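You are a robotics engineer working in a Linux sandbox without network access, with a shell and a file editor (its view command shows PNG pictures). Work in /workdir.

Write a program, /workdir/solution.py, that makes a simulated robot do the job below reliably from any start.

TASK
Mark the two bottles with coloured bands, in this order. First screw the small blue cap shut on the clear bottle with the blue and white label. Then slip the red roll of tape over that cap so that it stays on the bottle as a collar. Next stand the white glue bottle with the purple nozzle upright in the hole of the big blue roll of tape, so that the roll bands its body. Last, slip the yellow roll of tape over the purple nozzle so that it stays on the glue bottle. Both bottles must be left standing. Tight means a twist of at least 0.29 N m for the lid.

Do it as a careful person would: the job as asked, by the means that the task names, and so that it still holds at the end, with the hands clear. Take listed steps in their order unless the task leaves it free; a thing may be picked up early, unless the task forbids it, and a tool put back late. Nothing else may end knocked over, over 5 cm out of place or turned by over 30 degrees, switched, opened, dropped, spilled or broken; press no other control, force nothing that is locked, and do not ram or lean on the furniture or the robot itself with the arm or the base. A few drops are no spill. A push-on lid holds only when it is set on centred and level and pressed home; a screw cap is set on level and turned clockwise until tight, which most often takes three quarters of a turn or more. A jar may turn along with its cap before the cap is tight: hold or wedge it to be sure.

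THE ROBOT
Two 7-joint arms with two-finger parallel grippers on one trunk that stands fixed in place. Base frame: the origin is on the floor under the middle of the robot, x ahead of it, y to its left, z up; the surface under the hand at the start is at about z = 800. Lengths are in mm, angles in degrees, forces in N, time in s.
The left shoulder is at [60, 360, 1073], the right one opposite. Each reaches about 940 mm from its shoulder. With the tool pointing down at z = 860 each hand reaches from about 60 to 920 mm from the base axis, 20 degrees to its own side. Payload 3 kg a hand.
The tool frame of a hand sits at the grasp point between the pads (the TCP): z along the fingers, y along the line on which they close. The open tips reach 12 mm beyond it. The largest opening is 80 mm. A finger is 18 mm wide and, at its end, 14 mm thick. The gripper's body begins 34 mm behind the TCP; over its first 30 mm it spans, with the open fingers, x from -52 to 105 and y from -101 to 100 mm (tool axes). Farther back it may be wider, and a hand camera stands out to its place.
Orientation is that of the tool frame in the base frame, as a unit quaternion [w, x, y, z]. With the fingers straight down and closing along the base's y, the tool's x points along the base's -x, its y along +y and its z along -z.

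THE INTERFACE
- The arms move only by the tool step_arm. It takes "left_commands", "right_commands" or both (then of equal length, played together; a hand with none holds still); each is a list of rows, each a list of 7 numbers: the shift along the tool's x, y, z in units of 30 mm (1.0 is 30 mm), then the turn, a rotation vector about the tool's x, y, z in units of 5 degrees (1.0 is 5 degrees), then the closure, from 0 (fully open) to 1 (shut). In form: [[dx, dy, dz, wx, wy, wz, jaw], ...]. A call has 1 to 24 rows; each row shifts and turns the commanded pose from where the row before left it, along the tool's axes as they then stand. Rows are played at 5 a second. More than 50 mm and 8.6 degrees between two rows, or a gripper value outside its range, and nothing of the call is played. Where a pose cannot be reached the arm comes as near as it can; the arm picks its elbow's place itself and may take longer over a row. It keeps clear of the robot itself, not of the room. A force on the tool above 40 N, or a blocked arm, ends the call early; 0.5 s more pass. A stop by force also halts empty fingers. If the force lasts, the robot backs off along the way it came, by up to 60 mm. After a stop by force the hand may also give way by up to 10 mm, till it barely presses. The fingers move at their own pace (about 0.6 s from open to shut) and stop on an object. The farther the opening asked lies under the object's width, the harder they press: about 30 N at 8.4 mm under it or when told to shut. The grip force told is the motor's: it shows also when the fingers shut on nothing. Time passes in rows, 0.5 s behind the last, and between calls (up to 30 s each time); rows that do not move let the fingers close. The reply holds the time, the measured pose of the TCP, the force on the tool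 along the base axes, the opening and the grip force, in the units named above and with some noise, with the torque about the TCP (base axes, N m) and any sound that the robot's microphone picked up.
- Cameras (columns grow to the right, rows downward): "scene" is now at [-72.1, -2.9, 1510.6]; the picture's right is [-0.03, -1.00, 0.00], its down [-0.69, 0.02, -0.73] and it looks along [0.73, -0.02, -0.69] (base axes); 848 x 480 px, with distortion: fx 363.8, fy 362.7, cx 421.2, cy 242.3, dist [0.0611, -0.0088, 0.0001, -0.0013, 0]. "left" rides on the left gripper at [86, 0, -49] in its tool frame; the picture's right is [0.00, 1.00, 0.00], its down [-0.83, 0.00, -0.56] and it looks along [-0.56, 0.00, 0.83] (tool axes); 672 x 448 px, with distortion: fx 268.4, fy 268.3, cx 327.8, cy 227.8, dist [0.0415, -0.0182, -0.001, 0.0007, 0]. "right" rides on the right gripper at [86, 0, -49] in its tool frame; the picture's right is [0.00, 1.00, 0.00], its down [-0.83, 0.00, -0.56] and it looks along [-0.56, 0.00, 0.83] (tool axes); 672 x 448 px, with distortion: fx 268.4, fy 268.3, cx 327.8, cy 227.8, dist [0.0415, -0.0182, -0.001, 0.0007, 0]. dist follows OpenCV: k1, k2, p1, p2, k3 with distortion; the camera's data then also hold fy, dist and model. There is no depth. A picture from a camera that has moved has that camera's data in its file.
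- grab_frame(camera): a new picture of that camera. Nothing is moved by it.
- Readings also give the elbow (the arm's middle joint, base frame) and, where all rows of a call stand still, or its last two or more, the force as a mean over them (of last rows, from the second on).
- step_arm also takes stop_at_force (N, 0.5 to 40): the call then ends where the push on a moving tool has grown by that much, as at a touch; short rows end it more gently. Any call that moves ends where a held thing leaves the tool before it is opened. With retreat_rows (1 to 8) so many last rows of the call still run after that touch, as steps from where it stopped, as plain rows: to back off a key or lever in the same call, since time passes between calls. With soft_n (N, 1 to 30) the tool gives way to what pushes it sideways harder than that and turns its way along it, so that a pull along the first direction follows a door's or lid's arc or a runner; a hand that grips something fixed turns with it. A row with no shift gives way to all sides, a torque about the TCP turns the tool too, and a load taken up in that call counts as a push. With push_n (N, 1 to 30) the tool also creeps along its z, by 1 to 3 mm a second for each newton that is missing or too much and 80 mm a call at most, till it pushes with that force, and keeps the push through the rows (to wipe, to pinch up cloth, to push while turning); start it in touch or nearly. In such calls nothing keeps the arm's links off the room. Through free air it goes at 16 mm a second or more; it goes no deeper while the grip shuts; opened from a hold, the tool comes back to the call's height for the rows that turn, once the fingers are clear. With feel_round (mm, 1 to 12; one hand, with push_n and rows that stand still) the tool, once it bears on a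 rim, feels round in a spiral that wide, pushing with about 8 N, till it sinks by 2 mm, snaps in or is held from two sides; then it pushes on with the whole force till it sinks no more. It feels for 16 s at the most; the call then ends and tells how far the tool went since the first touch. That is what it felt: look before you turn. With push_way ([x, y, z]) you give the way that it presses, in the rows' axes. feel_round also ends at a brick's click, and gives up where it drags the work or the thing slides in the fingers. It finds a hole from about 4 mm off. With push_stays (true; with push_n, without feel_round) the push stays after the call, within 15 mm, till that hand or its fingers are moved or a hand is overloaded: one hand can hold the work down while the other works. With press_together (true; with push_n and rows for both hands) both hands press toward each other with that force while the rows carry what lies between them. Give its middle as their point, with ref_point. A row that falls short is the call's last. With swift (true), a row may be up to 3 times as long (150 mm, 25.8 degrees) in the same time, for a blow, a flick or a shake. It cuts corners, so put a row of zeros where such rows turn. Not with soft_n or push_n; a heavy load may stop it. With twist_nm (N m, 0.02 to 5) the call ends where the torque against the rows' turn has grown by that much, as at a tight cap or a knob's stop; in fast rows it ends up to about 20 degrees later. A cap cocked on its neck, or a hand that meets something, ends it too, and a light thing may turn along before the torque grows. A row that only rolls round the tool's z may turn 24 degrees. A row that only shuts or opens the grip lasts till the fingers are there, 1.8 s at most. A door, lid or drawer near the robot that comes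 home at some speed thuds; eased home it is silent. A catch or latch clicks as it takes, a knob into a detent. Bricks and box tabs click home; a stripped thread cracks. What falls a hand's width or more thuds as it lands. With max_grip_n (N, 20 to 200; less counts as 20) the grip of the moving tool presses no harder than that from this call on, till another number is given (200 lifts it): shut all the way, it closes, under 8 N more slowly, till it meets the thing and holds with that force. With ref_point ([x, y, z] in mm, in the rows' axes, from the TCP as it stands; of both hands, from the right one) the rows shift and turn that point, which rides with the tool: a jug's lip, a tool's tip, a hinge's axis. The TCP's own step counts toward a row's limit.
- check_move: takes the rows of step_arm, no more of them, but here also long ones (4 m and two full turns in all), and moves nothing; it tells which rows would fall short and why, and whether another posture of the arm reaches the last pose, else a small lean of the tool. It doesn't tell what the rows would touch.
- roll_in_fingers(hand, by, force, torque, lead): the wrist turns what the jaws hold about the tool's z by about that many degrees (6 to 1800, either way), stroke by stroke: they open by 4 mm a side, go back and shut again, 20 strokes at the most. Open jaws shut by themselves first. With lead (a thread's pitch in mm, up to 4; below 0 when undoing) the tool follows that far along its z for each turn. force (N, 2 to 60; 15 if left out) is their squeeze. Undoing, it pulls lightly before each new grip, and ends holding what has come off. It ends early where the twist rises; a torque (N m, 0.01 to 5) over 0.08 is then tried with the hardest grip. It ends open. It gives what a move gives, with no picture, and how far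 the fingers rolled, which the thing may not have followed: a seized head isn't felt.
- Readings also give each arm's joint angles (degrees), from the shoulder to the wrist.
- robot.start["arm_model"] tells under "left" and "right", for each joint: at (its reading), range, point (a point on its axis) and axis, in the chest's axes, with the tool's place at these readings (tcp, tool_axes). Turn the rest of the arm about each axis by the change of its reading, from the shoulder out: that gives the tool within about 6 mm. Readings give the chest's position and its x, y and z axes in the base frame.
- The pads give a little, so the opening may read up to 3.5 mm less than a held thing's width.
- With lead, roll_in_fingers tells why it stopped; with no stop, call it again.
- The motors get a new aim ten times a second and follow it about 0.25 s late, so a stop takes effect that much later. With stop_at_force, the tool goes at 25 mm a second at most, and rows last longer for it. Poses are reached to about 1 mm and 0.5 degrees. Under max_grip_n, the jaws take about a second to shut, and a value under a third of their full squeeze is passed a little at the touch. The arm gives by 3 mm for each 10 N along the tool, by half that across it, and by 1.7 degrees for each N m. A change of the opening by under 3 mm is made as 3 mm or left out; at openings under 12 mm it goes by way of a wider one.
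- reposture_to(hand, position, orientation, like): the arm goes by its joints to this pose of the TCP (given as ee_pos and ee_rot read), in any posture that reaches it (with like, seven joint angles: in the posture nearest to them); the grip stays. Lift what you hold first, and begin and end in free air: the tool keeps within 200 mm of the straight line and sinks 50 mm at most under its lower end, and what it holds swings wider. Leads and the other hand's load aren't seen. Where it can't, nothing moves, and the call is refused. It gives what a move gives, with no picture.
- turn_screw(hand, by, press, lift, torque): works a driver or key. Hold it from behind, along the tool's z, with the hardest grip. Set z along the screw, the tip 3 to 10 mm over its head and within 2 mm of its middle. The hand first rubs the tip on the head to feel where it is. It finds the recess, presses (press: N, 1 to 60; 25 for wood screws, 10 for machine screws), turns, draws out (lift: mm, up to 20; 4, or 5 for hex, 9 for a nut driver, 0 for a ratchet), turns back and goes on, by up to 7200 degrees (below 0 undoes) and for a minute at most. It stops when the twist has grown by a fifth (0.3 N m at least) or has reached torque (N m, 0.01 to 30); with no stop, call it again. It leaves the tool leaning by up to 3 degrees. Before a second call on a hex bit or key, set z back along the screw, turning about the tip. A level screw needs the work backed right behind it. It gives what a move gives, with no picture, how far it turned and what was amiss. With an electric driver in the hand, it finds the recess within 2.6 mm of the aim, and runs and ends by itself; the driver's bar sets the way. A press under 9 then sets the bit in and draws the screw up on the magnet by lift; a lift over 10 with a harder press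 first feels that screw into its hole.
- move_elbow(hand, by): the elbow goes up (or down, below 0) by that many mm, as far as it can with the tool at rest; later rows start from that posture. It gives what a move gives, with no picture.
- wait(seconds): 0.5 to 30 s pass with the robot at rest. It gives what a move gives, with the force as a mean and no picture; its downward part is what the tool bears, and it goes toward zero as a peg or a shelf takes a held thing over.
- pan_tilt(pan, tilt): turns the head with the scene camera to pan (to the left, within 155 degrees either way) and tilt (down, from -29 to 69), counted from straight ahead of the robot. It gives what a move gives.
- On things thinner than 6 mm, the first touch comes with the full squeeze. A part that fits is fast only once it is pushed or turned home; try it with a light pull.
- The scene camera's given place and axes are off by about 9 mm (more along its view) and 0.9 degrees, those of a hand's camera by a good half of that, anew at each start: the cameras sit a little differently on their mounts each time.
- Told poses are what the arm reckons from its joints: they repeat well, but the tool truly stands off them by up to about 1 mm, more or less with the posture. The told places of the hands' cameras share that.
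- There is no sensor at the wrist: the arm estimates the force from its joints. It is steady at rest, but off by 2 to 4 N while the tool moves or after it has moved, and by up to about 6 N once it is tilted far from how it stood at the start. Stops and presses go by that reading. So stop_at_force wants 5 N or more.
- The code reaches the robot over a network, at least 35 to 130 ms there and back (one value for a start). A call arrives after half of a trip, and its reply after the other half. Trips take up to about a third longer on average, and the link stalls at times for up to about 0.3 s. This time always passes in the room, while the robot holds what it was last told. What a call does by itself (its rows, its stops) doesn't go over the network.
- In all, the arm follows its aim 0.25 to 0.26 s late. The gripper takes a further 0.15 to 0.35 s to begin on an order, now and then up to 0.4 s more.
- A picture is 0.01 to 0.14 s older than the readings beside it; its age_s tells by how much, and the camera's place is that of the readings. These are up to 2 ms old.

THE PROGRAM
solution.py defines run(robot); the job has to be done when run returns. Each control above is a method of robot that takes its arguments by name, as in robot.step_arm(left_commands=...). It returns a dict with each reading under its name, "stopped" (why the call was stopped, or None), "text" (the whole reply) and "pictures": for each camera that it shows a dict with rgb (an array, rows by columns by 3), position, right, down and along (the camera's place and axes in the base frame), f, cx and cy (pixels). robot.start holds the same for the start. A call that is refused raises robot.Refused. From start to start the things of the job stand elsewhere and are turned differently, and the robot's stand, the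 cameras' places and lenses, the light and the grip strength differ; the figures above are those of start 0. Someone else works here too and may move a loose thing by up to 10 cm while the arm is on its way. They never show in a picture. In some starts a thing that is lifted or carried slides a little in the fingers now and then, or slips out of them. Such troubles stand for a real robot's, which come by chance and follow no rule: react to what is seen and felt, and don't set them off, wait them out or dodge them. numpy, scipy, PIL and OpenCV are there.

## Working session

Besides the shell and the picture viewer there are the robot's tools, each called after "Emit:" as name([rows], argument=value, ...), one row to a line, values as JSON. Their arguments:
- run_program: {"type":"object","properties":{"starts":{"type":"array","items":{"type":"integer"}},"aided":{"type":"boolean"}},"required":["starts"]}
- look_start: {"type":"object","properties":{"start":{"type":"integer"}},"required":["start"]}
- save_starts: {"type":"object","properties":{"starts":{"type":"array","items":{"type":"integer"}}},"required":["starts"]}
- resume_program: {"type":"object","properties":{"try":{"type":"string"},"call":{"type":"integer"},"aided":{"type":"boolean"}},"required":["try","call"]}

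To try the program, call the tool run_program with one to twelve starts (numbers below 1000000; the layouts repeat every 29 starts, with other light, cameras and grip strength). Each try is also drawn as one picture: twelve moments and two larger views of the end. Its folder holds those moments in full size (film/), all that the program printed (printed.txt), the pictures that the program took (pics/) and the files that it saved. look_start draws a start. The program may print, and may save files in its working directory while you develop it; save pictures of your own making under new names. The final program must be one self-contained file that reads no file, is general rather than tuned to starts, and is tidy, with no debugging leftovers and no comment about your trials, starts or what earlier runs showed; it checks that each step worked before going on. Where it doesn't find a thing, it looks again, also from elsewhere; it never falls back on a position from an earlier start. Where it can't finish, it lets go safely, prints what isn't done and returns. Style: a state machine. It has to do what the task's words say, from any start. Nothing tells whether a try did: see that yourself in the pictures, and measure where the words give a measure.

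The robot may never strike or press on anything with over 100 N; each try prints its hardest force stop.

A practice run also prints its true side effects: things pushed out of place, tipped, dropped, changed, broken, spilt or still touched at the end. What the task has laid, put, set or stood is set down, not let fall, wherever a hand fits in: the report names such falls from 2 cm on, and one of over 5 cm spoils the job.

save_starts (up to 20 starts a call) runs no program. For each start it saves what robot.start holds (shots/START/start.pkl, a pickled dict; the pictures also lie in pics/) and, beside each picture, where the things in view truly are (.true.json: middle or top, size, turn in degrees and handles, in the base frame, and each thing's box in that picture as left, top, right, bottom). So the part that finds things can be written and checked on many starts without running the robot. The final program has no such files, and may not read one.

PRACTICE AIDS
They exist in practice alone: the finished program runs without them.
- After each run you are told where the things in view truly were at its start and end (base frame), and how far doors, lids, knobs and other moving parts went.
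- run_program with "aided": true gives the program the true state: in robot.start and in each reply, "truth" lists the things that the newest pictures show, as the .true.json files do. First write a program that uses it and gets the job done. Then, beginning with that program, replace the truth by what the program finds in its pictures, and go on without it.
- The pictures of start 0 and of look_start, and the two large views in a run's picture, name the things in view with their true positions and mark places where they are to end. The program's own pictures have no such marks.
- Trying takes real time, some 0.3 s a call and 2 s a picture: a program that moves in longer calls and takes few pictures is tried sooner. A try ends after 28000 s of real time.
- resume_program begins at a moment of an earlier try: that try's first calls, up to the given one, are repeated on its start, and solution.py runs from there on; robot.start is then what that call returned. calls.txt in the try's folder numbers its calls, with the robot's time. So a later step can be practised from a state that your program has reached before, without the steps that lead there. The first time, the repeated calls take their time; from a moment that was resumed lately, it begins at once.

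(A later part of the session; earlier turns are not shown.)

View /workdir/v/a.png

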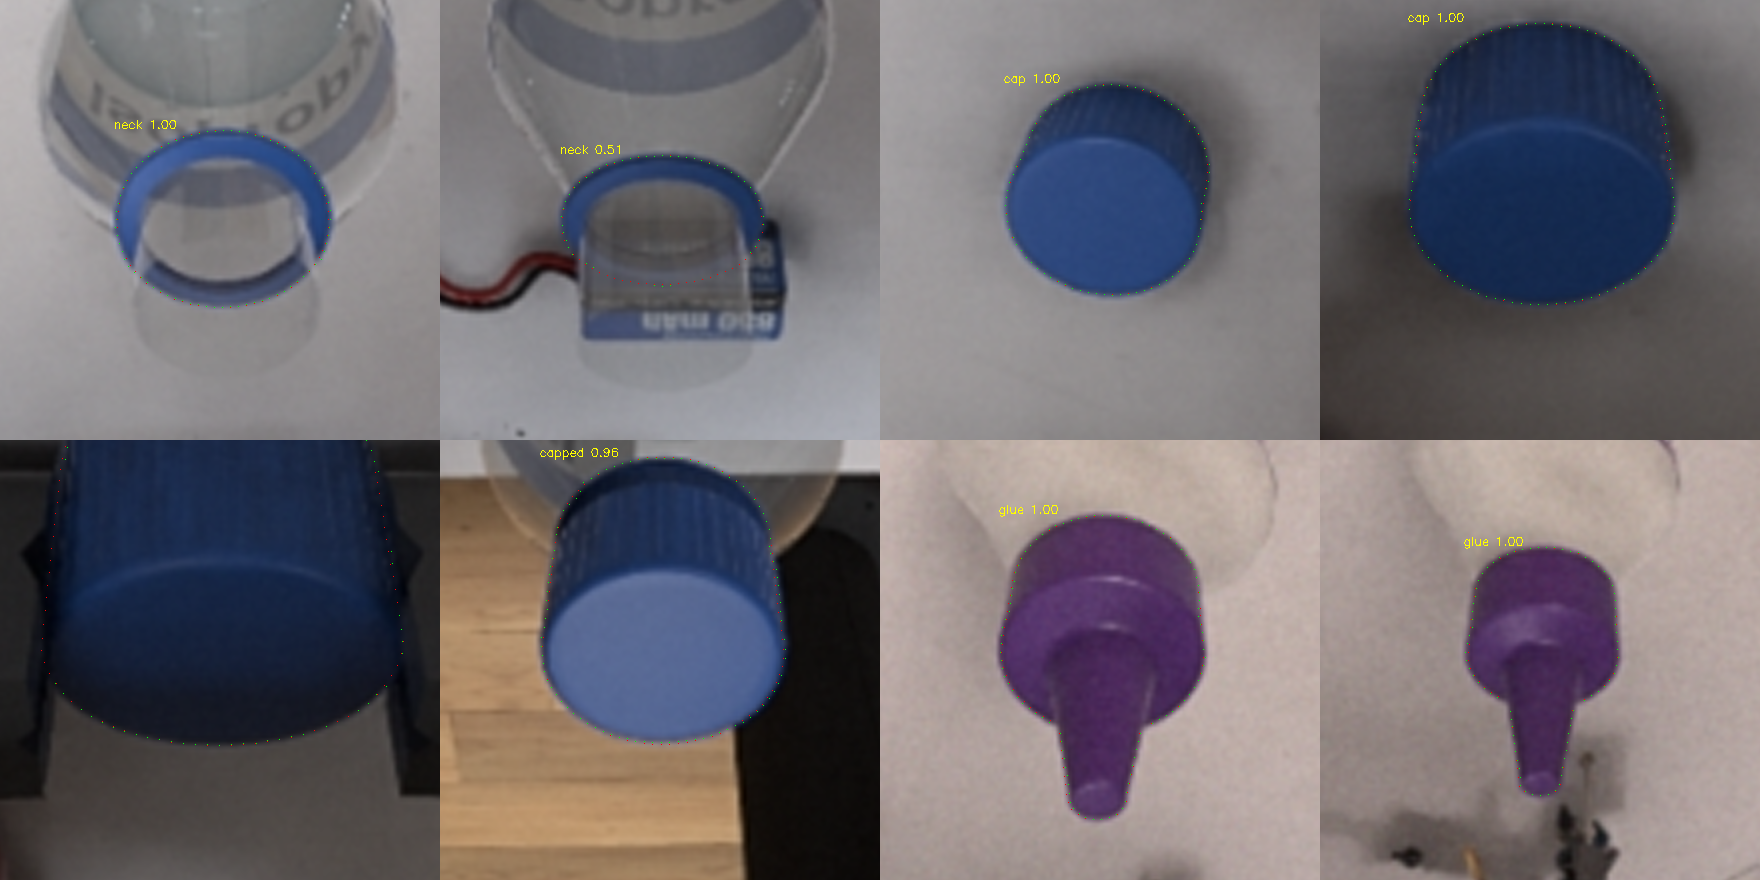

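```bash
cd /workdir && ls . src dev runs && cat src/00_head.py src/10_vision.py
```

```text
.:
dev
pics
runs
shots
solution.py
src
start0
tab.py
v

dev:
base.py
cam.py
ct.py
k1.py
kin.py
m1.py
m2.py
mont.py
survey_test.py
vt.py
zoom.py

runs:
003_start6
004_start6
005_start6
006_start6
007_start6
008_start6
009_start0
009_start13
009_start3

src:
00_head.py
10_vision.py
15_calib.py
20_arm.py
"""Band two bottles: screw the cap on, collar it, stand the glue in the big roll, band its nozzle.

The job is a state machine (class Job). Things are found with the hand cameras by fitting the
outlines of round bodies to colour edges. Grasps are chosen with a model of the arms that keeps
them clear of everything seen. Lengths are in mm, angles in degrees, all in the base frame.
"""
import itertools
from dataclasses import dataclass, replace

import cv2
import numpy as np
from scipy.optimize import least_squares
from scipy.spatial.transform import Rotation

TABLE = 800.0
UP = np.array([0.0, 0.0, 1.0])
HANDS = ("left", "right")


def unit(v):
    return v / np.linalg.norm(v)


def turned(vector):
    """The rotation matrix of a rotation vector in degrees."""
    return cv2.Rodrigues(np.radians(np.asarray(vector, float)))[0]


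def turn_of(matrix):
    """The rotation vector, in degrees, of a rotation matrix."""
    return Rotation.from_matrix(matrix).as_rotvec(degrees=True)


def tool_axes(yaw, lean=0.0):
    """Tool axes with the camera looking towards yaw and the fingers leant that way from straight down."""
    return turned([0, 0, yaw]) @ turned([0, -lean, 0]) @ np.diag([-1.0, 1.0, -1.0])


def at_height(xy, z):
    return np.array([xy[0], xy[1], z], float)


def apart(a, b):
    """The level distance between two points."""
    return float(np.hypot(a[0] - b[0], a[1] - b[1]))


def bearing(a, b):
    """The level direction from a to b."""
    return float(np.degrees(np.arctan2(b[1] - a[1], b[0] - a[0])))


# ---------------------------------------------------------------------------------- seeing

@dataclass(frozen=True)
class Shape:
    """The coloured part of a round thing: convex pieces made of (radius, height) circles."""
    colour: str
    pieces: tuple
    face: tuple             # inner radius, outer radius and height of the face seen from above
    hole: bool = False      # the face's inner rim is a sharp colour edge too


SHAPES = {
    "cap": Shape("blue", (((14.0, 0), (14.0, 15.2), (13.2, 16.2)),), (0, 14, 16)),
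    "neck": Shape("blue", (((14.2, 130.0), (14.2, 132.2)),), (11.3, 14.2, 131)),
    "capped": Shape("blue", (((14.2, 130.0), (14.0, 151.4), (13.2, 152.4)),), (0, 14, 152)),
    "red": Shape("red", (((31.0, 0), (31.0, 19)),), (20.3, 31, 19), True),
    "yellow": Shape("yellow", (((31.0, 0), (31.0, 19)),), (20.3, 31, 19), True),
    "big": Shape("blue", (((56.0, 0), (56.0, 25)),), (40.3, 56, 25), True),
    "glue": Shape("purple", (((13.7, 134.5), (13.7, 149), (7, 152.5)), ((6.5, 152.5), (3.4, 175))), (0, 13.7, 150)),
}
AROUND = np.linspace(0, 2 * np.pi, 60, endpoint=False)


def circle(radius, height):
    return np.c_[radius * np.cos(AROUND), radius * np.sin(AROUND), np.full(len(AROUND), height)]


def sample(image, uv):
    uv = uv.astype(np.float32)
    if uv.ndim == 2:
        return sample(image, uv[None])[0]
    return cv2.remap(image, uv[..., 0], uv[..., 1], cv2.INTER_LINEAR, borderMode=cv2.BORDER_REPLICATE)


@dataclass
class Pose:
    """Where a round thing is: the middle of its foot and its own axes (z along its length)."""
    foot: np.ndarray
    axes: np.ndarray

    @classmethod
    def upright(cls, xy, z=TABLE):
        return cls(at_height(xy, z), np.eye(3))

    @property
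    def tilt(self):
        return float(np.degrees(np.arccos(np.clip(self.axes[2, 2], -1, 1))))

    def points(self, own):
        return own @ self.axes.T + self.foot

    def nudged(self, step, pivot=0.0):
        """Shifted by step[:3] and tilted by step[3:] about the point at that height on its axis."""
        axes = self.axes @ turned([step[3], step[4], 0])
        return Pose(self.foot + step[:3] + pivot * (self.axes[:, 2] - axes[:, 2]), axes)


class View:
    """One picture with its camera; mount is the correction of the camera's told place."""

    def __init__(self, picture, mount):
        self.picture = picture
        self.told = np.array([picture["right"], picture["down"], picture["along"]], float)
        self.position, self.axes = self.corrected(mount)
        rgb = cv2.GaussianBlur(picture["rgb"].astype(np.float32), (0, 0), 0.7)
        self.rgb = rgb / self.white(rgb)
        self.hidden = np.zeros(rgb.shape[:2], np.uint8)
        self.maps = {}

    @staticmethod
    def white(rgb):
        """The colour of the bench: the brighter half of the nearly grey pixels."""
        pixels = rgb[::4, ::4].reshape(-1, 3)
        top = pixels.max(1)
        chroma = (top - pixels.min(1)) / (top + 1)
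        lit = top > 0.45 * np.percentile(top, 97)
        grey = pixels[lit & (chroma <= max(0.3, np.percentile(chroma[lit], 20)))]
        return np.median(grey[grey.sum(1) >= np.median(grey.sum(1))], axis=0) + 1

    def corrected(self, mount):
        return self.picture["position"] + mount[:3] @ self.told, turned(mount[3:]) @ self.told

    def project(self, points, mount=None):
        """Pixels of base-frame points; those behind the camera land far outside the picture."""
        position, axes = (self.position, self.axes) if mount is None else self.corrected(mount)
        p = self.picture
        local = (points - position) @ axes.T
        depth = np.maximum(local[..., 2], 1e-3)
        x, y = np.clip(local[..., 0] / depth, -1.9, 1.9), np.clip(local[..., 1] / depth, -1.4, 1.4)
        k1, k2, p1, p2, k3 = p["dist"]
        r2 = np.minimum(x * x + y * y, 2.6)
        gain = 1 + r2 * (k1 + r2 * (k2 + r2 * k3))
        return np.stack([p["f"] * (x * gain + 2 * p1 * x * y + p2 * (r2 + 2 * x * x)) + p["cx"],
                         p["fy"] * (y * gain + 2 * p2 * x * y + p1 * (r2 + 2 * y * y)) + p["cy"]], -1)

    def shows(self, uv, border=4):
        rows, cols = self.hidden.shape
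        inside = (uv[..., 0] > border) & (uv[..., 0] < cols - 1 - border) \
            & (uv[..., 1] > border) & (uv[..., 1] < rows - 1 - border)
        return inside & (sample(self.hidden, uv) == 0)

    def hide(self, points):
        """Marks what lies behind the convex body round these points as not to be seen."""
        hull = cv2.convexHull(np.round(self.project(points)).astype(np.int32))
        cv2.fillConvexPoly(self.hidden, hull, 255)
        cv2.polylines(self.hidden, [hull], True, 255, 5)

    def colour(self, name):
        """How much of a colour each pixel holds: as an amount (for edges) and from 0 to 1."""
        if name not in self.maps:
            r, g, b = self.rgb.transpose(2, 0, 1)
            amount, pure, full = {
                "blue": lambda: (b - r, np.minimum(b - r, 5 * (g - r)), 0.45),
                "red": lambda: (r - g, r - np.maximum(g, b) - np.maximum(g - b, 0), 0.45),
                "yellow": lambda: (g - b, np.minimum(g - b, 3 * (g - b) - 3 * (r - g)), 0.50),
                "purple": lambda: ((r + b) / 2 - g, np.minimum(r, b) - g, 0.20),
            }[name]()
            self.maps[name] = amount, np.clip(pure / (self.rgb.max(2) + 0.08) / full, 0, 1)
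        return self.maps[name]

    def outline(self, shape, pose):
        """Points on the thing's outline in its own frame, and the picture's outward normals there."""
        hulls, parts = [], []
        for piece in shape.pieces:
            own = np.vstack([circle(*c) for c in piece])
            uv = self.project(pose.points(own)).astype(np.float32)
            order = cv2.convexHull(uv, returnPoints=False)[:, 0]
            order = np.r_[order, order[0]]
            along = np.r_[0, np.cumsum(np.linalg.norm(np.diff(uv[order], axis=0), axis=1))]
            steps = np.linspace(0, along[-1], int(np.clip(along[-1] / 2, 24, 100)), endpoint=False)
            parts.append(np.stack([np.interp(steps, along, own[order, k]) for k in range(3)], 1))
            hulls.append(uv[order])
        if shape.hole:
            parts.append(circle(shape.face[0], shape.face[2]))
        points, normals = [], []
        for i, own in enumerate(parts):
            uv = self.project(pose.points(own))
            tangent = np.roll(uv, -1, 0) - np.roll(uv, 1, 0)
            normal = tangent[:, ::-1] * [1, -1] / (np.linalg.norm(tangent, axis=1)[:, None] + 1e-9)
            normal *= np.sign(np.sum(normal * (uv - uv.mean(0)))) * (1 if i < len(hulls) else -1)
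            keep = self.shows(uv)
            for j, hull in enumerate(hulls):
                if i < len(hulls) and i != j:
                    keep &= np.array([cv2.pointPolygonTest(hull, tuple(p), True) < -1 for p in uv])
            points.append(own[keep])
            normals.append(normal[keep])
        points = np.vstack(points)
        return points, np.vstack(normals), len(points) / sum(map(len, parts))

    def edges(self, colour, uv, normals, reach):
        """Where the colour ends along each normal, within reach pixels, and whether it ends at all."""
        amount, share = self.colour(colour)
        offsets = np.arange(-reach - 2, reach + 2.01, 0.5)
        grid = uv[:, None] + offsets[None, :, None] * normals[:, None]
        profile, held = sample(amount, grid), sample(share, grid)
        fall = np.maximum(profile[:, :-2] - profile[:, 2:], 0)
        offsets = offsets[1:-1]
        best = np.argmax((fall * np.exp(-0.5 * (offsets / reach) ** 2))[:, 3:-3], axis=1) + 3
        rows = np.arange(len(uv))
        near = best[:, None] + np.arange(-3, 4)
        weight = fall[rows[:, None], near] ** 2 + 1e-12
        shift = (weight * offsets[near]).sum(1) / weight.sum(1)
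        inner, outer = held[rows, best - 2], held[rows, best + 4]
        return uv + shift[:, None] * normals, (inner > 0.25) & (outer < 0.7 * inner)

    def fit(self, name, guess, slack, reach=8.0):
        """Fits a shape near a guess; slack is how far shift (3) and tilt (2) may be off. May give None."""
        shape, slack = SHAPES[name], np.asarray(slack, float)
        pivot = np.mean([height for _, height in shape.pieces[0]])
        step = np.zeros(5)
        for span in (reach, reach, max(0.6 * reach, 3), max(0.3 * reach, 3), 2.5, 2.0):
            own, normals, in_view = self.outline(shape, guess.nudged(step, pivot))
            if len(own) < 12:
                return None
            found, good = self.edges(shape.colour, self.project(guess.nudged(step, pivot).points(own)), normals, span)
            if good.sum() < 8:
                return None

            def misses(s):
                return np.sum((self.project(guess.nudged(s, pivot).points(own)) - found) * normals, 1)

            miss = misses(step)
            slope = np.stack([(misses(step + 0.1 * e) - miss) / 0.1 for e in np.eye(5)], 1)
            change = np.zeros(5)
            for _ in range(4):
                weight = 0.3 * good / (1 + ((miss + slope @ change) / (0.35 * span)) ** 2) ** 2
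                change = -np.linalg.solve(slope.T @ (weight[:, None] * slope) + np.diag(slack ** -2),
                                          slope.T @ (weight * miss) + step / slack ** 2)
            step = step + change
        pose = guess.nudged(step, pivot)
        good &= np.abs(miss + slope @ change) < 1.3
        face = self.project(pose.points(circle((shape.face[0] + shape.face[1]) / 2, shape.face[2])))
        filled = sample(self.colour(shape.colour)[1], face)[self.shows(face)]
        quality = good.mean() * (np.mean(filled > 0.25) if len(filled) else 1)
        return Sighting(name, pose, float(quality), in_view, self, own[good], normals[good], found[good])

    def candidates(self, name, foot, middle, half, count):
        """The likeliest places of an upright thing with its foot at that height, within a box."""
        shape = SHAPES[name]
        inner, outer, height = shape.face
        cell = 1.0 if outer - inner < 5 else 2.0
        xs, ys = (np.arange(m - h - outer, m + h + outer, cell) for m, h in zip(middle, half))
        uv = self.project(np.stack(np.broadcast_arrays(xs[:, None], ys[None], foot + height), -1))
        flat = sample(self.colour(shape.colour)[1], uv) * self.shows(uv, 0)
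        ticks = np.arange(-int(outer / cell) - 4, int(outer / cell) + 5) * cell
        radius = np.hypot(ticks[:, None], ticks[None])
        face = (radius >= inner) & (radius <= outer)
        round_it = (radius > outer + cell) & (radius <= outer + 4 * cell)
        kernel = face / face.sum() - 0.7 * round_it / round_it.sum()
        if inner:
            within = (radius < inner - cell) & (radius > inner - 5 * cell)
            kernel -= 0.5 * within / within.sum()
        score = cv2.filter2D(flat.astype(np.float32), -1, kernel, borderType=cv2.BORDER_CONSTANT)
        places = []
        while len(places) < count and score.max() > 0.12:
            i, j = np.unravel_index(np.argmax(score), score.shape)
            places.append((xs[i], ys[j]))
            cv2.circle(score, (int(j), int(i)), int(outer / cell), 0, -1)
        return places

    def search(self, name, middle, half, foot=TABLE, rise=1.0):
        """Sightings of an upright thing within a box, the best first; rise is the slack of its height."""
        fits = [self.fit(name, Pose.upright(xy, foot), [20, 20, rise, 0.01, 0.01])
                for xy in self.candidates(name, foot, middle, half, 6)]
        return sorted((s for s in fits if s), key=lambda s: -s.worth)


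@dataclass
class Sighting:
    name: str
    pose: Pose
    quality: float          # the share of the outline in view that lies on a colour edge
    in_view: float          # the share of the outline that the picture can show
    view: View
    own: np.ndarray         # the matched outline points, their normals and the edges found
    normals: np.ndarray
    found: np.ndarray

    @property
    def worth(self):
        return self.quality * min(1.0, 0.3 + self.in_view)
```

```bash
cd /workdir && cat src/15_calib.py src/20_arm.py dev/survey_test.py
```

```text
def agreeing(sightings, within):
    """The group of sightings, one for each picture, that agree best on a place."""
    groups = []
    for seed in sightings:
        group = {}
        for s in sorted(sightings, key=lambda s: s.worth):
            if apart(s.pose.foot, seed.pose.foot) < within:
                group[id(s.view)] = s
        groups.append(list(group.values()))
    return max(groups, key=lambda group: sum(s.worth ** 4 for s in group), default=[])


def calibrate(groups, mount):
    """The camera's mount that explains best the groups of sightings, each of one thing that stood still."""
    def misses(x):
        parts = [x[:3] / 6, x[3:6] / 0.6]
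        for group, (px, py, pz) in zip(groups, x[6:].reshape(-1, 3)):
            parts.append([pz / 0.5])
            for s in group:
                uv = s.view.project(s.own + [px, py, TABLE + pz], x[:6])
                parts.append(np.sum((uv - s.found) * s.normals, 1) * 4 / np.sqrt(len(uv)))
        return np.concatenate(parts)

    places = [[*np.median([s.pose.foot[:2] for s in group], axis=0), 0] for group in groups]
    return least_squares(misses, np.r_[mount, np.ravel(places)], loss="soft_l1", f_scale=0.3, x_scale="jac").x[:6]


# ---------------------------------------------------------------------------------- moving

def box_points(xs, ys, zs, gap=18.0):
    """Points on the faces of a box."""
    ticks = [np.linspace(a, b, int(np.ceil((b - a) / gap)) + 1) for a, b in (xs, ys, zs)]
    return np.array([p for p in itertools.product(*ticks) if any(v in (t[0], t[-1]) for v, t in zip(p, ticks))])


def finger_points(opening, side):
    """Corners of one finger in the tool frame."""
    layers = ((11, 0, 14), (-9, 0, 15), (-24, 10, 25), (-35, 10, 25))
    return np.array([[x, side * (opening / 2 + y), z] for z, *ys in layers for y in ys for x in (-10, 10)], float)


def balls(points, radius):
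    points = np.array(points, float)
    return np.c_[points, np.full(len(points), radius)]


# The gripper's body, the box on it, its camera and the last link, as balls in the tool frame.
HAND_BALLS = np.vstack([
    balls(box_points((-19, 19), (-98, 98), (-108, -38)), 4),
    balls(box_points((-50, -28), (-15, 15), (-80, -49)), 2),
    balls([(x, y, z) for x, z in ((105, -69), (94, -53), (75, -64), (87, -80), (55, -84)) for y in (-14, 0, 14)], 3),
    balls([(0, 0, z) for z in (-150, -185, -220, -255)], 46),
    balls([(x, y, -135) for x, y in ((0, -75), (0, 75), (-18, -45), (18, -45), (-18, 45), (18, 45))], 22),
])


class Setback(Exception):
    """A step did not go as planned; the state machine looks again and tries anew."""


class Link:
    """The robot's controls, keeping the newest readings."""

    def __init__(self, robot):
        self.robot, self.readings = robot, robot.start

    def call(self, control, **arguments):
        try:
            self.readings = getattr(self.robot, control)(**arguments)
        except self.robot.Refused as refusal:
            raise Setback(f"{control} was refused: {refusal}") from None
        return self.readings

    def picture(self, camera):
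        return self.robot.grab_frame(camera=camera)["pictures"][camera]


class Model:
    """Forward and inverse kinematics of one arm, for many postures at once."""

    def __init__(self, start, hand):
        told = start["arm_model"][hand]
        origin, chest = np.array(start["chest position"]), np.array(start["chest axes"])
        self.side = 1 if hand == "left" else -1
        self.rest, self.limits = np.array(told["at"]), np.array(told["range"])
        self.points = np.array(told["point"]) @ chest + origin
        self.axes = np.array([unit(a) for a in np.array(told["axis"]) @ chest])
        self.tcp, self.tool = np.array(told["tcp"]) @ chest + origin, (np.array(told["tool_axes"]) @ chest).T
        self.shoulder = self.points[0]

    def forward(self, q):
        """TCP, tool axes, and a point on each joint's axis with that axis."""
        frame, shift = np.tile(np.eye(3), (len(q), 1, 1)), np.zeros((len(q), 3))
        points, axes = [], []
        for point, axis, angle in zip(self.points, self.axes, np.radians(q - self.rest).T):
            points.append(frame @ point + shift)
            axes.append(frame @ axis)
            cross = np.cross(np.eye(3), axis)
            angle = angle[:, None, None]
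            frame = frame @ (np.eye(3) + np.sin(angle) * cross + (1 - np.cos(angle)) * (cross @ cross))
            shift = points[-1] - frame @ point
        return frame @ self.tcp + shift, frame @ self.tool, np.stack(points, 1), np.stack(axes, 1)

    def inverse(self, position, axes, seed, rounds=30):
        """Postures near the seeds that reach the poses, and whether each does so with room to spare."""
        q = np.array(seed, float)
        for _ in range(rounds):
            tcp, tool, points, joints = self.forward(q)
            miss = np.c_[(position - tcp) / 300, Rotation.from_matrix(axes @ tool.transpose(0, 2, 1)).as_rotvec()]
            slope = np.concatenate([np.cross(joints, tcp[:, None] - points) / 300, joints], 2)
            step = (slope @ np.linalg.solve(slope.transpose(0, 2, 1) @ slope + 1e-3 * np.eye(6), miss[..., None]))[..., 0]
            step = np.degrees(step)
            q += step * np.minimum(1, 15 / (np.abs(step).max(1) + 1e-9))[:, None]
        room = np.minimum(q - self.limits[:, 0], self.limits[:, 1] - q).min(1)
        return q, (np.abs(miss).max(1) < 0.003) & (room > 7) & (q[:, 3] > 44)

    def body(self, q, opening):
        """Balls (x, y, z, radius) that cover the arm; the fingers' come first."""
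        tcp, tool, points, joints = self.forward(q)
        own = np.vstack([balls(finger_points(opening, -1), 1), balls(finger_points(opening, 1), 1), HAND_BALLS])
        hand = np.einsum("nij,kj->nki", tool, own[:, :3]) + tcp[:, None]
        elbow, wrist = points[:, 3], points[:, 4]
        back = joints[:, 4] * np.sign(np.sum(joints[:, 4] * (elbow - wrist), 1))[:, None]
        bulge = -self.side * joints[:, 5]
        links = [(wrist, 62), (wrist + 70 * bulge, 64), (wrist + 70 * back + 70 * bulge, 55),
                 (wrist + 140 * back + 50 * bulge, 58), (wrist + 215 * back + 15 * bulge, 64), (wrist + 290 * back, 66),
                 (elbow + 50 * joints[:, 3], 70), (elbow - 50 * joints[:, 3], 70), (points[:, 2], 70)]
        centres = np.concatenate([hand, np.stack([c for c, _ in links], 1)], 1)
        radii = np.r_[own[:, 3], [r for _, r in links]]
        return np.concatenate([centres, np.broadcast_to(radii[None, :, None], (*centres.shape[:2], 1))], 2)

    def top_seed(self, position, yaw):
        """An elbow-up posture for a grasp from above."""
        inward = -self.side * bearing(self.shoulder, position)
        return [inward - 4, 30, 5, 95, 0, 60, inward + self.side * yaw]


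FINGER_BALLS = 2 * len(finger_points(0, 1))


def between(start, goals, pace, turn):
    """The poses along straight lines through the goals, at most pace mm and turn degrees apart."""
    poses = []
    for position, axes in goals:
        rotation = turn_of(start[1].T @ axes)
        count = int(np.ceil(max(np.linalg.norm(position - start[0]) / pace, np.linalg.norm(rotation) / turn, 1e-6)))
        for share in np.arange(1, count + 1) / count:
            poses.append((start[0] + share * (position - start[0]), start[1] @ turned(share * rotation)))
        start = position, axes
    return poses


class Arm:
    """One arm with its gripper and its camera."""

    def __init__(self, link, hand):
        self.link, self.hand = link, hand
        self.model = Model(link.readings, hand)
        self.side = self.model.side
        self.jaw = float(np.clip(1 - self.opening / 80, 0, 1))
        self.mount = np.zeros(6)

    def read(self, name):
        return np.array(self.link.readings[f"{self.hand}_{name}"], float)

    @property
    def position(self):
        return self.read("ee_pos")

    @property
    def axes(self):
        return Rotation.from_quat(np.roll(self.read("ee_rot"), -1)).as_matrix()

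    @property
    def joints(self):
        return self.read("joint angles")

    @property
    def opening(self):
        return float(self.read("gripper_width"))

    def play(self, rows, **options):
        """Plays rows of shift (mm) and turn (degrees) in the tool's axes; gives why it stopped early, if it did."""
        rows = [[*map(float, np.r_[row[:3] / 30, row[3:] / 5]), self.jaw] for row in np.array(rows, float)]
        for first in range(0, len(rows), 24):
            reply = self.link.call("step_arm", **{f"{self.hand}_commands": rows[first:first + 24]}, **options)
            if reply["stopped"]:
                return reply["stopped"]
        return None

    def follow(self, goals, pace=35.0, turn=8.0, **options):
        """Moves through the goal poses and comes to rest; gives why it stopped early, if it did."""
        poses = [(self.position, self.axes)]
        poses += between(poses[0], goals, pace, turn)
        rows = [np.r_[(p1 - p0) @ a0, turn_of(a0.T @ a1)] for (p0, a0), (p1, a1) in zip(poses, poses[1:])]
        return self.play(rows + [np.zeros(6)], **options)

    def travel(self, goals, **options):
        """Like follow, for moves that must arrive."""
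        stopped = self.follow(goals, **options)
        position, axes = goals[-1]
        if stopped or np.linalg.norm(self.position - position) > 10 or np.linalg.norm(turn_of(axes.T @ self.axes)) > 4:
            raise Setback(f"the {self.hand} hand did not arrive: {stopped or 'it fell short'}")

    def go(self, position, axes=None, **options):
        self.travel([(position, self.axes if axes is None else axes)], **options)

    def settle_at(self, position, axes, **options):
        """Goes to a pose and trims what is left of the error."""
        self.go(position, axes, **options)
        for _ in range(2):
            if np.linalg.norm(self.position - position) > 0.45:
                self.go(position, axes)

    def reposture(self, position, axes, like):
        quaternion = np.roll(Rotation.from_matrix(axes).as_quat(), 1)
        self.link.call("reposture_to", hand=self.hand, position=position.tolist(),
                       orientation=quaternion.tolist(), like=np.asarray(like, float).tolist())
        self.go(position, axes)

    def set_jaws(self, opening):
        self.jaw = float(np.clip(1 - opening / 80, 0, 1))
        self.play([np.zeros(6)] * 2)

    def look(self):
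        view = View(self.link.picture(self.hand), self.mount)
        for side in (-1, 1):
            corners = finger_points(self.opening, side) @ self.axes.T + self.position
            view.hide(corners[:8])
            view.hide(corners[4:])
        return view


import pickle
SURVEY=((600,330,1130,0,-15),(690,470,1050,-65,-10),(770,260,1030,-150,0),(730,40,1030,-60,-15),(660,60,1080,10,-10),(700,130,1030,70,0))
def run(robot):
    link=Link(robot); arms=[Arm(link,h) for h in HANDS]; out=[]
    for a in arms:
        a.go(np.array([450,a.side*420,1200.]),tool_axes(0)); print(a.position,a.joints)
    for a in arms:
        for x,y,z,yaw,lean in SURVEY:
            p=np.array([x,a.side*y,z],float); R=tool_axes(a.side*yaw,lean)
            q,ok=a.model.inverse(p[None],R[None],[a.model.top_seed(p,a.side*yaw)])
            try: a.go(p,R)
            except Setback as e: print(e)
            print(a.hand,p,a.position-p,a.joints,q[0].round(),ok,link.readings['time_s'])
            v=a.look(); out.append((a.hand,v.picture,v.hidden))
        a.go(np.array([450,a.side*420,1200.]),tool_axes(0)); print(a.position,a.joints)
    pickle.dump((out,robot.start['truth']),open('survey.pkl','wb'))
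```

```bash
cd /workdir && cat dev/vt.py dev/ct.py dev/zoom.py dev/mont.py tab.py; python3 tab.py | head -40; nproc; free -g
```

```text
import sys,glob,json,time; sys.path.insert(0,'dev')
exec(open('src/00_head.py').read()+open('src/10_vision.py').read())
from cam import load
def tname(t):
    n=t['name']
    if n=='insulating tape': return 'red' if t['centre'][1]>0 else 'yellow'
    return {'alcohol bottle':'neck','glue bottle':'glue','masking tape':'big','lid':'cap'}.get(n)
def draw(v,ss,sc=1):
    im=cv2.resize(v.picture['rgb'][:,:,::-1],None,fx=sc,fy=sc,interpolation=cv2.INTER_CUBIC)
    for s in ss:
        own,n,_=v.outline(SHAPES[s.name],s.pose)
        for p in v.project(s.pose.points(own)): cv2.circle(im,tuple(np.round((p+.5)*sc-.5).astype(int)),0,(0,0,255),-1)
        for p in s.found: cv2.circle(im,tuple(np.round((p+.5)*sc-.5).astype(int)),0,(0,255,0),-1)
        if len(s.found): cv2.putText(im,f'{s.name} {s.quality:.2f}',tuple((s.found.min(0)*sc).astype(int)),0,.4,(0,255,255))
    return im
if __name__=='__main__':
  for st in range(19):
    T={}
    for c in ('scene','left','right'):
        for t in json.load(open(f'shots/{st}/pics/000_{c}.true.json'))['things']:
            if tname(t): T[tname(t)]=np.array(t['centre'][:2])
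    for c in('left','right'):
        v=View(load(f'shots/{st}/pics/000_{c}.png'),np.zeros(6)); out=[]; t0=time.time()
        for n in('cap','neck','red','yellow','big','glue'):
            ss=v.search(n,(780,0),(280,700),rise=6)
            g=[s for s in ss if n in T and apart(s.pose.foot,T[n])<30]; b=[s for s in ss if n not in T or apart(s.pose.foot,T[n])>=30]
            out.append(f"{n} {g[0].worth if g else 0:.2f}/{b[0].worth if b else 0:.2f}")
        print(st,c[0],' | '.join(out),round(time.time()-t0,1))
import sys,pickle; sys.path.insert(0,'dev')
from vt import *
exec(open('src/15_calib.py').read())
np.set_printoptions(precision=2,suppress=True,linewidth=170)
for run in sys.argv[1:]:
    out,truth=pickle.load(open(f'runs/{run}/survey.pkl','rb'))
    T={tname(t):np.array(t['centre'][:2]) for t in truth if tname(t)}
    T.setdefault('cap',np.array([770,150]))
    for hand in HANDS:
        mount=np.zeros(6)
        for rnd,(rise,within) in enumerate(((7,30),(1.5,6))):
            V=[]
            for h,p,hid in out:
                if h==hand: v=View(p,mount); v.hidden=hid; V.append(v)
            G={n:agreeing([s for v in V for s in v.search(n,(780,0),(280,700),rise=rise) if s.worth>.5],within) for n in('cap','neck','red','yellow','big','glue')}
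            mount=calibrate([[s for s in g if s.worth>.7] for g in G.values() if sum(s.worth>.7 for s in g)>1],mount); print(run,hand,mount)
        ims=[]
        for i,v in enumerate(V):
            w=View(v.picture,mount); w.hidden=v.hidden; line=[]; ss=[]
            for n in G:
                s=w.fit(n,Pose.upright(T[n]),[20,20,.01,.01,.01])
                if s and s.worth>.45:
                    s2=w.fit(n,Pose.upright(T[n]),[20,20,20,.01,.01]); ss.append(s)
                    line.append(f"{n} {s.worth:.2f} {(s.pose.foot[:2]-T[n]).round(1)} dz{s2.pose.foot[2]-800:.1f}")
            print('   ',' | '.join(line)); ims.append(draw(w,ss))
        cv2.imwrite(f'v/{run}_{hand}.png',np.vstack([np.hstack(ims[:3]),np.hstack(ims[3:6])]))
import sys,pickle; sys.path.insert(0,'dev')
from vt import *
def crop(v,s,half=45,sc=4):
    c=v.project(s.pose.points(np.array([[0,0,SHAPES[s.name].face[2]]])))[0]
    im=draw(v,[s],sc); im=cv2.copyMakeBorder(im,*[half*sc*3]*4,cv2.BORDER_CONSTANT)
    x,y=(c*sc).astype(int)+half*sc*3
    return im[y-half*sc:y+half*sc,x-half*sc:x+half*sc]
if __name__=='__main__':
  ims=[]
  for f,n,xy,z in(('003_start6/pics/004_left','neck',(655,141),800),('003_start6/pics/007_left','neck',(655,141),800),('003_start6/pics/010_left','cap',(670,250),800),('004_start6/pics/003_left','cap',(670,250),800),('004_start6/pics/007_left','cap',(670,250),800),('004_start6/pics/028_left','capped',(655,143),800),('003_start6/pics/017_right','glue',(701,-186),800),('003_start6/pics/015_right','glue',(701,-186),800)):
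    v=View(load(f'runs/{f}.png'),np.zeros(6)); s=v.search(n,xy,(25,25),rise=15)[0]; s=v.fit(n,s.pose,[20,20,20,.01,.01]); print(n,s.pose.foot,s.quality); ims.append(crop(v,s,55))
  cv2.imwrite('v/a.png',np.vstack([np.hstack(ims[:4]),np.hstack(ims[4:])]))
import sys,cv2,numpy as np
# usage: mont.py out cols scale files...
out,cols,sc=sys.argv[1],int(sys.argv[2]),float(sys.argv[3]); fs=sys.argv[4:]
ims=[]
for f in fs:
    im=cv2.imread(f); im=cv2.resize(im,None,fx=sc,fy=sc,interpolation=cv2.INTER_AREA if sc<1 else cv2.INTER_CUBIC)
    cv2.putText(im,'/'.join(f.split('/')[-3:]).replace('/pics',''),(4,14),0,0.45,(0,255,255),1); ims.append(im)
H=max(i.shape[0] for i in ims); W=max(i.shape[1] for i in ims)
rows=(len(ims)+cols-1)//cols
M=np.zeros((H*rows,W*cols,3),np.uint8)
for k,i in enumerate(ims): M[k//cols*H:k//cols*H+i.shape[0],k%cols*W:k%cols*W+i.shape[1]]=i
cv2.imwrite(out,M)
import json,glob,pickle,sys
for s in sorted(int(p.split('/')[1]) for p in glob.glob('shots/*')):
    seen={}
    for c in ['scene','left','right']:
        d=json.load(open(f'shots/{s}/pics/000_{c}.true.json'))
        for t in d['things']:
            if 'size' in t: seen[(t['name'],tuple(t['centre']))]=t
    st=pickle.load(open(f'shots/{s}/start.pkl','rb'))
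    print(s,st['left_ee_pos'],st['right_ee_pos'],st['head pan, tilt'],st['chest position'])
    for k,t in seen.items():
        if t['name'] in('alcohol bottle','insulating tape','glue bottle','masking tape','lid'): print('   ',t['name'],t['centre'],t['size'],t['yaw'],t['tilt'])
    print('    others',[ (t['name'],t['centre'][:2]) for t in seen.values() if t['name'] not in('alcohol bottle','insulating tape','glue bottle','masking tape','lid')])
0 [552.5, 239.3, 1144.9] [664.3, -203.6, 1130.5] [-1.8, 43.3] [-0.1, 0.0, 1073.0]
    alcohol bottle [766.0, 113.0, 874.0] [56.0, 56.0, 148.0] 115.0 0
    insulating tape [885.0, 394.0, 809.0] [62.0, 62.0, 19.0] 172.0 0
    glue bottle [755.0, -86.0, 887.0] [66.0, 42.0, 175.0] 85.0 0
    masking tape [885.0, 49.0, 812.0] [112.0, 112.0, 25.0] 76.0 0
    insulating tape [869.0, -379.0, 809.0] [62.0, 62.0, 19.0] 125.0 0
    lid [770.0, 200.0, 808.0] [28.0, 28.0, 16.0] -90.0 0
    others []
1 [623.4, 210.0, 1137.9] [514.3, -285.9, 1192.2] [-4.0, 34.5] [-0.0, -0.0, 1073.2]
    alcohol bottle [622.0, 14.0, 874.0] [56.0, 56.0, 148.0] 82.0 0
    insulating tape [728.0, 436.0, 809.0] [62.0, 62.0, 19.0] 150.0 0
    glue bottle [602.0, -208.0, 887.0] [66.0, 42.0, 175.0] 78.0 0
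    masking tape [755.0, 53.0, 812.0] [112.0, 112.0, 25.0] -173.0 0
    insulating tape [646.0, -550.0, 809.0] [62.0, 62.0, 19.0] -177.0 0
    lid [670.0, 150.0, 808.0] [28.0, 28.0, 16.0] -90.0 0
    others [('radio transmitter', [919.0, 310.0]), ('flight battery', [885.0, 50.0])]
2 [516.3, 205.5, 1162.6] [498.0, -262.3, 1133.2] [10.3, 45.4] [0.1, 0.0, 1072.7]
    alcohol bottle [791.0, 36.0, 874.0] [56.0, 56.0, 148.0] 118.0 0
    insulating tape [714.0, 469.0, 809.0] [62.0, 62.0, 19.0] -175.0 0
    glue bottle [668.0, -214.0, 887.0] [66.0, 42.0, 175.0] -134.0 0
    masking tape [838.0, -241.0, 812.0] [112.0, 112.0, 25.0] -124.0 0
    insulating tape [666.0, -334.0, 809.0] [62.0, 62.0, 19.0] 115.0 0
    lid [720.0, 150.0, 808.0] [28.0, 28.0, 16.0] -90.0 0
    others []
3 [579.6, 200.1, 1121.9] [536.4, -269.5, 1220.3] [-20.9, 46.3] [0.0, -0.0, 1073.1]
    alcohol bottle [799.0, 101.0, 874.0] [56.0, 56.0, 148.0] -144.0 0
    insulating tape [771.0, 198.0, 809.0] [62.0, 62.0, 19.0] -161.0 0
    glue bottle [688.0, -45.0, 887.0] [66.0, 42.0, 175.0] 20.0 0
    masking tape [829.0, -186.0, 812.0] [112.0, 112.0, 25.0] -5.0 0
    insulating tape [712.0, -440.0, 809.0] [62.0, 62.0, 19.0] 69.0 0
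    lid [670.0, 150.0, 808.0] [28.0, 28.0, 16.0] -90.0 0
    others []
4 [638.0, 266.4, 1149.3] [598.9, -287.0, 1213.1] [-2.8, 35.6] [0.1, -0.0, 1073.1]
    alcohol bottle [709.0, -22.0, 874.0] [56.0, 56.0, 148.0] 22.0 0
    insulating tape [675.0, 423.0, 809.0] [62.0, 62.0, 19.0] 11.0 0
    glue bottle [667.0, -293.0, 887.0] [66.0, 42.0, 175.0] 119.0 0
    masking tape [838.0, -58.0, 812.0] [112.0, 112.0, 25.0] 58.0 0
    insulating tape [833.0, -273.0, 809.0] [62.0, 62.0, 19.0] 104.0 0
    lid [720.0, 200.0, 808.0] [28.0, 28.0, 16.0] -90.0 0
    others []
2
               total        used        free      shared  buff/cache   available
Mem:               3           0           3           0           0           3
Swap:              0           0           0Exception ignored on flushing sys.stdout:
BrokenPipeError: [Errno 32] Broken pipe
```

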